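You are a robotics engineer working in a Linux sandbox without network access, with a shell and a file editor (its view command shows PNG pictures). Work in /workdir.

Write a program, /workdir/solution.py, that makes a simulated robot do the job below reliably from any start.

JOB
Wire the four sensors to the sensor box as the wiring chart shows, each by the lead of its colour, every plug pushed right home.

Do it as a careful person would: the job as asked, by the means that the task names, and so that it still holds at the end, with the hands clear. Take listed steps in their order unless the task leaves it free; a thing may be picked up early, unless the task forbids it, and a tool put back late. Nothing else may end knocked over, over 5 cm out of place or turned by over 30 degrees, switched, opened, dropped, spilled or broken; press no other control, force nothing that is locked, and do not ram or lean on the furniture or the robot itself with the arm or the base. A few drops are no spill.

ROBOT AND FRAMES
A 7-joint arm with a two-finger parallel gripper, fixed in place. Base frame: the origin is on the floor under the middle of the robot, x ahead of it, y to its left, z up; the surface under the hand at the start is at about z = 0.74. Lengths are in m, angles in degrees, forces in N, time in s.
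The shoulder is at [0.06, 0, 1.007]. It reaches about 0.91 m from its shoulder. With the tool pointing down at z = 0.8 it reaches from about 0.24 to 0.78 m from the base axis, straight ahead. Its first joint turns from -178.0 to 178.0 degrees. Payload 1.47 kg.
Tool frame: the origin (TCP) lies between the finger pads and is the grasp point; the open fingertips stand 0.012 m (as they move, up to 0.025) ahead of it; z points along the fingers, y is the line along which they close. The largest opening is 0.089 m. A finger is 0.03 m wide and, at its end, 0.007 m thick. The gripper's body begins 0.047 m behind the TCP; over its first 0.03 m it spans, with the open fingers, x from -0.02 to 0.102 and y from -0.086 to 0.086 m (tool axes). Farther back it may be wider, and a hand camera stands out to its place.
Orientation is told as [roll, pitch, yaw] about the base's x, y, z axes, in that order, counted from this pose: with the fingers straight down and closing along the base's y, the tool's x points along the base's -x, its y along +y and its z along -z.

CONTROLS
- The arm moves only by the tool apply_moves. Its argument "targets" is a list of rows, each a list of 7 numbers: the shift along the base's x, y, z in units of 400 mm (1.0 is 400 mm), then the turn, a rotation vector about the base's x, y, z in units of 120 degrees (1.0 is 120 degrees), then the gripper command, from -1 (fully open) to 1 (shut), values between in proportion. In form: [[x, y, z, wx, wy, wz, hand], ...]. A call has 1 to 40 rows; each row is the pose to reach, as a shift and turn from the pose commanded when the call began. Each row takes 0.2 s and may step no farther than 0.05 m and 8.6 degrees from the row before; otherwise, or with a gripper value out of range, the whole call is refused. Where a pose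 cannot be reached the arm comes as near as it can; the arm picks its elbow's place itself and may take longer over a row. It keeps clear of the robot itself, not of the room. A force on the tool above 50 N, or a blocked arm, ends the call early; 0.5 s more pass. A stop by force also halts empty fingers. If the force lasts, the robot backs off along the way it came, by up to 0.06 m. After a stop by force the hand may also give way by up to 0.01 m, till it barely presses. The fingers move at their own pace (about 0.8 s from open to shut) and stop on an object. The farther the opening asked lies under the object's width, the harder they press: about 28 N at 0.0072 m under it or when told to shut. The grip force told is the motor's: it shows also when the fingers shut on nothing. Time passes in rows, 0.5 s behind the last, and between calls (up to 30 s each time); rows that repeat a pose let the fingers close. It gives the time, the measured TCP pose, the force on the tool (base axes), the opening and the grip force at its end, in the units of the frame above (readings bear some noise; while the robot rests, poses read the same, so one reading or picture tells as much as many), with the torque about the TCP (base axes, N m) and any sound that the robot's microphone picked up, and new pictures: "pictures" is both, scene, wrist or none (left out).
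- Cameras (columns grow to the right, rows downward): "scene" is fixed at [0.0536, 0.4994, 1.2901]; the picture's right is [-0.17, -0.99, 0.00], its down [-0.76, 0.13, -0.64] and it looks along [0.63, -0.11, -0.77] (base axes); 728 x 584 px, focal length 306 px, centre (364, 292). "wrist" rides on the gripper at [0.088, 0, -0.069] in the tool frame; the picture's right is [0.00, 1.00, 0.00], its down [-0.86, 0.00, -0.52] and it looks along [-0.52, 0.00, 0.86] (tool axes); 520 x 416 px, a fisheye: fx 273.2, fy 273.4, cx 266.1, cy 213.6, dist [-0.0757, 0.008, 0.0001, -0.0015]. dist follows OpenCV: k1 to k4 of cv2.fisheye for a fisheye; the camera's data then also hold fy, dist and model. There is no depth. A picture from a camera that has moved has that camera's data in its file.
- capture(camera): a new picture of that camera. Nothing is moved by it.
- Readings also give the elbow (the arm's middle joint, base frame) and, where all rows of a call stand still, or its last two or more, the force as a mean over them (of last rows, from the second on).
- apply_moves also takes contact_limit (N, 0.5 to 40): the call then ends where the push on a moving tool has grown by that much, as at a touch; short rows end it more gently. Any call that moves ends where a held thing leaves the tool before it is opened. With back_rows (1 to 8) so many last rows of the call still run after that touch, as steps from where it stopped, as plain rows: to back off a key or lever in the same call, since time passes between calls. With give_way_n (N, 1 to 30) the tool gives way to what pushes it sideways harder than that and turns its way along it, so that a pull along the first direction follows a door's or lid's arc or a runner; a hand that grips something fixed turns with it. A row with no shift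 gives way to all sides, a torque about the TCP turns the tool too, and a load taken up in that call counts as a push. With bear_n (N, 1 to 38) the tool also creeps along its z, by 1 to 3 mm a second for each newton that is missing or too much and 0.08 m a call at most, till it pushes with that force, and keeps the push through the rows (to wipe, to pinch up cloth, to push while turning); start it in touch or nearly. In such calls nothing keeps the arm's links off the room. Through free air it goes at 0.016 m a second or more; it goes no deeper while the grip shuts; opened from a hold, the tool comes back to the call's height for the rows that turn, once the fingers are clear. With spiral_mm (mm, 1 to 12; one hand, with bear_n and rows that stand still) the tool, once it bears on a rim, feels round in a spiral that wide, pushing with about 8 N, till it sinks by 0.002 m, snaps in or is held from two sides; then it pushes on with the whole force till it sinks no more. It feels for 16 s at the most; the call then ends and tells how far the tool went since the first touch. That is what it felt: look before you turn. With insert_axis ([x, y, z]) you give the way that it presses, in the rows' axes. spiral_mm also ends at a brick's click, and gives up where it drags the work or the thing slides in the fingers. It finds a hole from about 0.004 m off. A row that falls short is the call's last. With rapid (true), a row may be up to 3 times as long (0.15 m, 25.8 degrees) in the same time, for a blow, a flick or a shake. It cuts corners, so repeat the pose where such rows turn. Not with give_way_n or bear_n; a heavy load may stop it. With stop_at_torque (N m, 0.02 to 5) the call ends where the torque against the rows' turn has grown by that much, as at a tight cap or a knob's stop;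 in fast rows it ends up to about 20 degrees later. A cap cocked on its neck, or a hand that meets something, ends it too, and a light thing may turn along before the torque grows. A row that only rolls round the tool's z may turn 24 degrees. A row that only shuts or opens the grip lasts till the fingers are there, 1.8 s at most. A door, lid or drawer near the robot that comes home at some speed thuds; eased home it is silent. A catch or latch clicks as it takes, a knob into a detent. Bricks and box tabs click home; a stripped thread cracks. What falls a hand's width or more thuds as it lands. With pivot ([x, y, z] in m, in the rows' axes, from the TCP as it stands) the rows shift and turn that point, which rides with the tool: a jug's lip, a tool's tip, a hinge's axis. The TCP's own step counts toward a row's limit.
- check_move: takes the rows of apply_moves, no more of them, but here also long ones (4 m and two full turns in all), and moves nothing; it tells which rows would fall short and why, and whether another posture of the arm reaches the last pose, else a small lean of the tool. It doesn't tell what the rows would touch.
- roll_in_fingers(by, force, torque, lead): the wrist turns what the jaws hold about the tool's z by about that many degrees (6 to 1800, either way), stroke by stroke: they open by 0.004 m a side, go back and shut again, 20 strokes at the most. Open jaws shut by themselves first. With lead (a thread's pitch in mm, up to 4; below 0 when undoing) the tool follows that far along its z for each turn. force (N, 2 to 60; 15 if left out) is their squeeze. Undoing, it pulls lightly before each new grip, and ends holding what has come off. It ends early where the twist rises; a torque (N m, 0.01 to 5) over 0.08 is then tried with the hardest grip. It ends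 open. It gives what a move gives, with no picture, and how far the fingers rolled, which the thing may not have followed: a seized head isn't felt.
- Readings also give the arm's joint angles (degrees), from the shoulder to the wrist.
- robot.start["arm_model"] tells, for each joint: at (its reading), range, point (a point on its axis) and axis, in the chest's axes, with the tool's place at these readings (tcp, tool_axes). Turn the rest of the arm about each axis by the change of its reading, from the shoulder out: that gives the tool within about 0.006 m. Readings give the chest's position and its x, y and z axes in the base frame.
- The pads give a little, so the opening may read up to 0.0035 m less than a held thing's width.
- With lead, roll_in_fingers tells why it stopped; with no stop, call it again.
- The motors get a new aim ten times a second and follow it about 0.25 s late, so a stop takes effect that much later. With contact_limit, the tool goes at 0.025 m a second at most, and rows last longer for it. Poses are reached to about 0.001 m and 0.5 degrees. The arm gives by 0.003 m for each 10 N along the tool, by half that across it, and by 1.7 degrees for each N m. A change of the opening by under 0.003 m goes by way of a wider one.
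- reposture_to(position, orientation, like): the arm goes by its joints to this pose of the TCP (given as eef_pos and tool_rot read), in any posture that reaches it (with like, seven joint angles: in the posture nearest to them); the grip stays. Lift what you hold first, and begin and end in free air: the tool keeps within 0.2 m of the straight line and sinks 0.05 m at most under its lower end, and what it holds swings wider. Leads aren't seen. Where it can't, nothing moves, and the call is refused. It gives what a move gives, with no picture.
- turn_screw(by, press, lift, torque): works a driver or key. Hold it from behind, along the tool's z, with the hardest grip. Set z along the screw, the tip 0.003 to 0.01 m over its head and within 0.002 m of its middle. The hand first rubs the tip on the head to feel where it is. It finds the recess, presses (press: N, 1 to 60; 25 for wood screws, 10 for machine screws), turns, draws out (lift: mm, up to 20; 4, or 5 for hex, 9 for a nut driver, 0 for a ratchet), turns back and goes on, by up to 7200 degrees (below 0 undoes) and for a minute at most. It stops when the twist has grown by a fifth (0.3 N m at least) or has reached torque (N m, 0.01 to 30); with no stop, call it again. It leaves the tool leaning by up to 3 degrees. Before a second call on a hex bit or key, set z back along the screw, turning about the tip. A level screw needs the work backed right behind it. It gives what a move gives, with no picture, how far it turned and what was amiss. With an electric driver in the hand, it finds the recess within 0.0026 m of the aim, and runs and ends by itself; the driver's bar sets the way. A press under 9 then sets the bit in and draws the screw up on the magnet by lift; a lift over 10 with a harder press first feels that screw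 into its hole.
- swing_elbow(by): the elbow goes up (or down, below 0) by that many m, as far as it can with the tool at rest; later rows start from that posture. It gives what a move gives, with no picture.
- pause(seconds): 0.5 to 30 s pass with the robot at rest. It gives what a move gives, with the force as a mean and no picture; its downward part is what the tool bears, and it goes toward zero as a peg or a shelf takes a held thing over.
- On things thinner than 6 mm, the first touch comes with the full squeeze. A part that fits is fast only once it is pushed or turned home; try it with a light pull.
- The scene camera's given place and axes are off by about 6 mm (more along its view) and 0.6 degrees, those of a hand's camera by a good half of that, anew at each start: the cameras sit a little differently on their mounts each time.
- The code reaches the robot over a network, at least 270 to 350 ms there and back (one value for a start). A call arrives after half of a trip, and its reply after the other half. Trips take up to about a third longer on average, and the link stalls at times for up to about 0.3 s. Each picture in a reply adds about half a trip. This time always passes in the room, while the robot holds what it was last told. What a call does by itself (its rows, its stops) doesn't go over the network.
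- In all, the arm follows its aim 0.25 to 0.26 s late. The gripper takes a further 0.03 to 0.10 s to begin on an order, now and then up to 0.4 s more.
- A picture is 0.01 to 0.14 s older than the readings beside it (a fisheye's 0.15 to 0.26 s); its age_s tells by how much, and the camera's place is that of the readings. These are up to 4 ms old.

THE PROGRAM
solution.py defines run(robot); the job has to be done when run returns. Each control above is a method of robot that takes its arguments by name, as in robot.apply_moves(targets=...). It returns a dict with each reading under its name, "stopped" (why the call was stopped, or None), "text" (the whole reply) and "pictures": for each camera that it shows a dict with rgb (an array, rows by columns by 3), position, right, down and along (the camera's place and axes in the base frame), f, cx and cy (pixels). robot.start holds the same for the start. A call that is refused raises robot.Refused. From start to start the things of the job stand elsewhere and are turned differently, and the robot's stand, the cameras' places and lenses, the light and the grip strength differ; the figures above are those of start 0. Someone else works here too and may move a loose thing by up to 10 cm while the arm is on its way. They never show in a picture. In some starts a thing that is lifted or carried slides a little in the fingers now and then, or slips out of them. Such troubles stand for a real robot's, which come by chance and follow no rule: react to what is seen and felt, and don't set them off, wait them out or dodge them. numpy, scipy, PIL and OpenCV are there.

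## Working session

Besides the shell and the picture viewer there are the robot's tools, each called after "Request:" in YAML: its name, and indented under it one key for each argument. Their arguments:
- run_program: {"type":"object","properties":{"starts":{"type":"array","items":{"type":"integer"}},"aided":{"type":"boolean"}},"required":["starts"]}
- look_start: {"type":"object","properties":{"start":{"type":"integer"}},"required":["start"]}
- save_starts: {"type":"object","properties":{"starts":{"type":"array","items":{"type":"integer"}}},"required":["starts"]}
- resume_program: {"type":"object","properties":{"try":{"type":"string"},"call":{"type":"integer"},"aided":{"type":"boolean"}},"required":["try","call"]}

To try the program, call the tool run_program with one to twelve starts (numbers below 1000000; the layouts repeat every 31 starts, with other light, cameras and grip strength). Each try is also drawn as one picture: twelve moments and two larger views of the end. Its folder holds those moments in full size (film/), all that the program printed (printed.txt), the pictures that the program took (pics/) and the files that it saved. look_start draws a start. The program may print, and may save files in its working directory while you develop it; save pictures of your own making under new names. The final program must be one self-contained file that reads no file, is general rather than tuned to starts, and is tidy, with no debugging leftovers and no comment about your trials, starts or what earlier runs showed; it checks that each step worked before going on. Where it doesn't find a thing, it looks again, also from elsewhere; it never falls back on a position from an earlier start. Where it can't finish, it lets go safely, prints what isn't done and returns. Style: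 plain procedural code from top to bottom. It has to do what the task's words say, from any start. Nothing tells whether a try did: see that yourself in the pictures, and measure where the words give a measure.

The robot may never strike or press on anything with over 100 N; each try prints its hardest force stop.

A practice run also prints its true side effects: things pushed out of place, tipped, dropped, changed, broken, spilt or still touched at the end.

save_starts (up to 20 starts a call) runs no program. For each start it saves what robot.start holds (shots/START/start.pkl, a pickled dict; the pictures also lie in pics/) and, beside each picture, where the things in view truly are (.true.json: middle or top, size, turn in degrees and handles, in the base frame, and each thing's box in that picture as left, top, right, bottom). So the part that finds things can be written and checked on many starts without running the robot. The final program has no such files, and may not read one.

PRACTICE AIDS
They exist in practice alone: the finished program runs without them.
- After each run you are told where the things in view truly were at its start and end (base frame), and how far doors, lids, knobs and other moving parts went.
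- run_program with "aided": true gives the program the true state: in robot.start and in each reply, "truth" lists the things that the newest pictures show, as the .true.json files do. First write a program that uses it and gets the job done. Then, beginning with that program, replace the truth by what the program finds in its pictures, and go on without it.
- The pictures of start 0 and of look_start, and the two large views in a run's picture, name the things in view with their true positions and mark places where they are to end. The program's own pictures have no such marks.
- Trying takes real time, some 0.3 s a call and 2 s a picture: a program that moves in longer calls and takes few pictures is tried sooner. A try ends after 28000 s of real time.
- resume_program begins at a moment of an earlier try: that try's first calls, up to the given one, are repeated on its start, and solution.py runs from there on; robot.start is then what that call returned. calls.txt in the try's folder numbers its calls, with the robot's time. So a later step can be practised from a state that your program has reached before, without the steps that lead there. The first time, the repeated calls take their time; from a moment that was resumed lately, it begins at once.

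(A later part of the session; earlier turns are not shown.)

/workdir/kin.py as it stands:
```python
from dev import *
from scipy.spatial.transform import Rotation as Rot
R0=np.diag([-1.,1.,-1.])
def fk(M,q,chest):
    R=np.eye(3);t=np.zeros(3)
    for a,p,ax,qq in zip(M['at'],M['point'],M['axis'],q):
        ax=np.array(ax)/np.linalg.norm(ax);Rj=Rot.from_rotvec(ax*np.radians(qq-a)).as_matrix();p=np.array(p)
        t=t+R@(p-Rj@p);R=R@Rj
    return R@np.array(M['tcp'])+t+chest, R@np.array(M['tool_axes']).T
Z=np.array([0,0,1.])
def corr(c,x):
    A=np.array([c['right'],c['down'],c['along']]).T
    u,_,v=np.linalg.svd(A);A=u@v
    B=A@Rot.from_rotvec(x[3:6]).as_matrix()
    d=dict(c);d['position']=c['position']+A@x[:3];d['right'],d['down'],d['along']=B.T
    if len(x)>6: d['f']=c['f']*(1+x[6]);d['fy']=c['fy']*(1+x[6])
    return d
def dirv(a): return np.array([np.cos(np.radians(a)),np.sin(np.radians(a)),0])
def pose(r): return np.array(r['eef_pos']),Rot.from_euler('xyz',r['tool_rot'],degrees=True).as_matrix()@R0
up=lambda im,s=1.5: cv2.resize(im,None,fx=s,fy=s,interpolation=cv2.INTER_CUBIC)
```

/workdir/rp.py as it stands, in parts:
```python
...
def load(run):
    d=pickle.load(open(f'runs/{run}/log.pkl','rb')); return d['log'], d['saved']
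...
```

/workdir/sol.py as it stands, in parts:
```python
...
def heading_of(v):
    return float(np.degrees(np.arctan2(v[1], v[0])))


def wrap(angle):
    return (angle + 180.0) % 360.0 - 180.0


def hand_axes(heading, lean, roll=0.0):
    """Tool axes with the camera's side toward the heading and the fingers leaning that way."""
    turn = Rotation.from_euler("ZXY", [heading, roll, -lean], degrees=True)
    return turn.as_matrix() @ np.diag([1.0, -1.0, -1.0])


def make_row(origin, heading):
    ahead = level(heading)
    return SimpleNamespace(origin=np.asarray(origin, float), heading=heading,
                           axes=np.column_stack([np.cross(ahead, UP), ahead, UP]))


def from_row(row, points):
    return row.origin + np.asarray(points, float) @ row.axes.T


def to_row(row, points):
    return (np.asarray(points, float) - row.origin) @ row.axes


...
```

View /workdir/v/a.png

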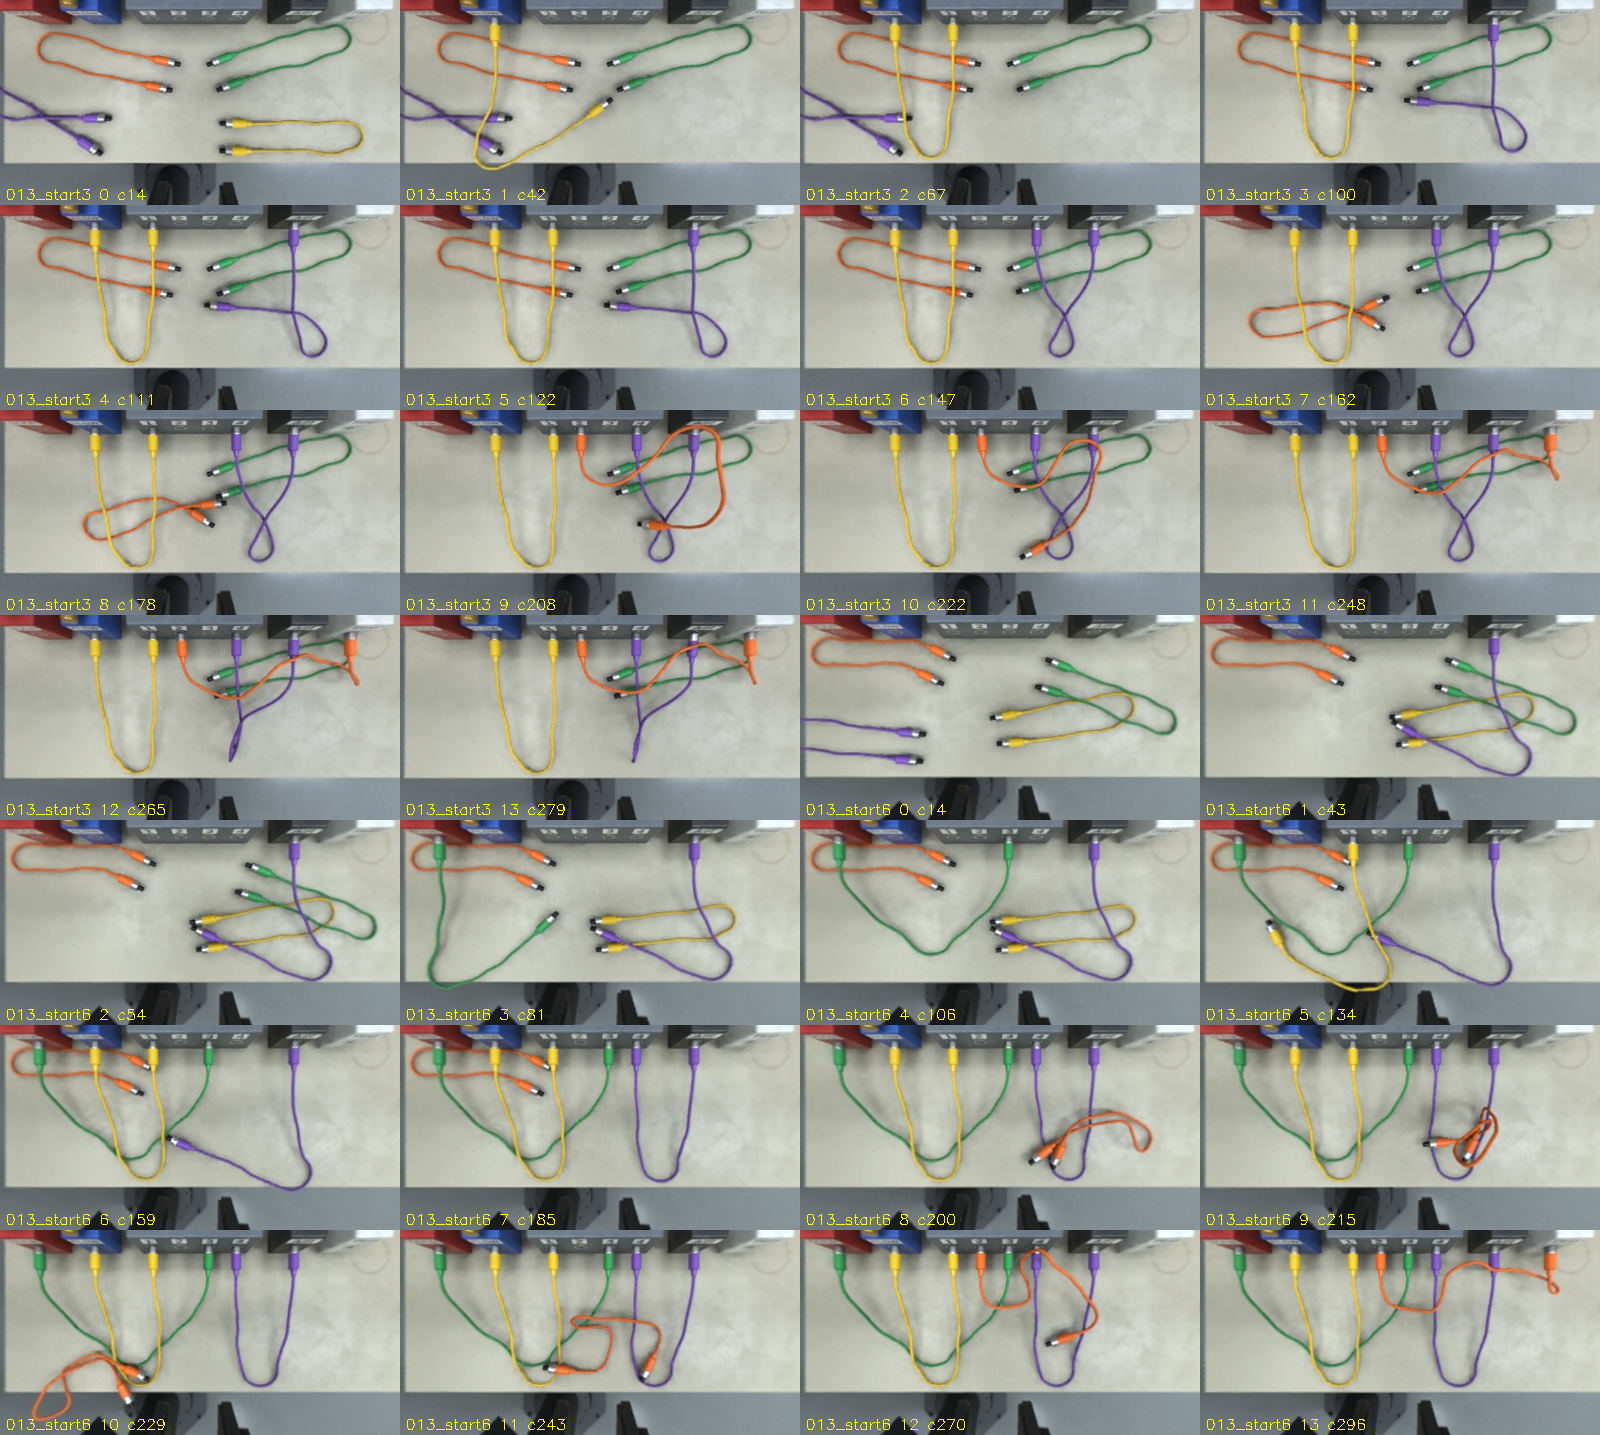

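```bash
cd /workdir && cat > t.py <<'E'
from rp import *
import kin
from scipy.optimize import least_squares
log,sv=load('013_start1'); row=sv['row']; ah=row.axes[:,1]
n=0
for i,(name,kw,r) in enumerate(log):
    if 'snap' in str(r.get('heard','')):
        n+=1
        if n>5: break
        print([(round(sol.to_row(row,log[j][2]['eef_pos'])[1]*1000,1), round(-float(np.dot(log[j][2].get('mean force',log[j][2]['ft_force']),ah)),1), 'S'*('snap' in str(log[j][2].get('heard','')))) for j in range(i-3,i+4)])
M=log[0][2]['arm_model']; print({k:(np.round(v,3).tolist() if k!='text' else '') for k,v in M.items() if k in('range','point','at','tcp')})
chest=np.array([0,0,1.007]); rng=np.array(M['range'],float)
def reach(place,axes):
    b=sol.heading_of(place)
    def e(q):
        p,R=kin.fk(M,q,chest); return np.concatenate([(p-place)*100,kin.Rot.from_matrix(R@axes.T).as_rotvec()*20])
    q0=np.clip([b,0,0,90,0,40,sol.wrap(b-sol.heading_of(axes[:,0]))],rng[:,0]+1,rng[:,1]-1)
    f=least_squares(e,q0,bounds=(rng[:,0],rng[:,1]),max_nfev=60); return np.linalg.norm(f.fun)*10, f.x
for o in ([0.597,0.371],[0.456,0.512],[0.526,0.3]):
    rw=sol.make_row([*o,0.74],45)
    for lean,h in ((40,0.50),(50,0.53),(55,0.55),(60,0.57)):
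        print(o,lean,h,[[round(reach(sol.from_row(rw,[s,d,h]),sol.hand_axes(45,lean))[0]) for s in (-0.22,0,0.22)] for d in (-0.12,-0.05,0.02)])
E
python3 t.py
```

```text
[(np.float64(-34.3), 5.7, ''), (np.float64(-33.1), 9.6, ''), (np.float64(-32.6), 11.5, ''), (np.float64(-28.4), 10.5, 'S'), (np.float64(-28.1), 18.0, ''), (np.float64(-27.8), 23.2, ''), (np.float64(-28.1), 7.1, '')]
[(np.float64(-36.2), 8.6, ''), (np.float64(-35.1), 11.7, ''), (np.float64(-32.2), 10.3, ''), (np.float64(-30.7), 11.5, 'S'), (np.float64(-30.0), 16.8, ''), (np.float64(-27.8), 19.4, ''), (np.float64(-28.1), 6.0, '')]
[(np.float64(-31.8), 0.1, ''), (np.float64(-31.6), 5.8, ''), (np.float64(-30.3), 10.0, ''), (np.float64(-27.0), 10.4, 'S'), (np.float64(-25.5), 12.4, ''), (np.float64(-25.0), 19.0, ''), (np.float64(-25.2), 4.7, '')]
[(np.float64(-32.2), 5.4, ''), (np.float64(-31.3), 10.0, ''), (np.float64(-28.8), 9.9, ''), (np.float64(-26.2), 13.1, 'S'), (np.float64(-26.0), 19.9, ''), (np.float64(-26.3), 3.9, ''), (np.float64(-24.5), 0.6, '')]
[(np.float64(-32.2), 7.3, ''), (np.float64(-31.4), 10.7, ''), (np.float64(-28.1), 10.4, ''), (np.float64(-26.3), 12.6, 'S'), (np.float64(-26.1), 17.1, ''), (np.float64(-25.8), 24.3, ''), (np.float64(-26.1), 4.8, '')]
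{'at': [80.08, -44.55, -61.94, 120.85, -38.4, 85.29, -149.38], 'range': [[-175.0, 175.0], [-116.0, 118.0], [-175.0, 175.0], [-3.0, 181.0], [-175.0, 175.0], [-95.0, 178.0], [-175.0, 175.0]], 'point': [[0.06, 0.0, 0.0], [0.06, 0.0, 0.0], [0.025, -0.202, 0.209], [0.073, -0.193, 0.226], [0.396, -0.058, 0.258], [0.396, -0.058, 0.258], [0.461, -0.02, 0.162]], 'tcp': [0.461, -0.02, 0.012]}
[0.597, 0.371] 40 0.5 [[0, 0, 0], [0, 0, 0], [0, 0, 9]]
[0.597, 0.371] 50 0.53 [[0, 0, 0], [0, 0, 0], [0, 0, 0]]
[0.597, 0.371] 55 0.55 [[0, 0, 0], [0, 0, 0], [0, 0, 0]]
[0.597, 0.371] 60 0.57 [[0, 0, 0], [0, 0, 0], [0, 0, 0]]
[0.456, 0.512] 40 0.5 [[0, 0, 0], [0, 0, 0], [0, 0, 0]]
[0.456, 0.512] 50 0.53 [[0, 0, 0], [0, 0, 0], [0, 0, 0]]
[0.456, 0.512] 55 0.55 [[0, 0, 0], [0, 0, 0], [0, 0, 0]]
[0.456, 0.512] 60 0.57 [[0, 0, 0], [0, 0, 0], [0, 0, 0]]
[0.526, 0.3] 40 0.5 [[124, 0, 0], [0, 0, 0], [0, 0, 0]]
[0.526, 0.3] 50 0.53 [[0, 0, 0], [0, 0, 0], [0, 0, 0]]
[0.526, 0.3] 55 0.55 [[0, 0, 0], [0, 0, 0], [0, 0, 0]]
[0.526, 0.3] 60 0.57 [[0, 0, 0], [0, 0, 0], [0, 0, 0]]
```

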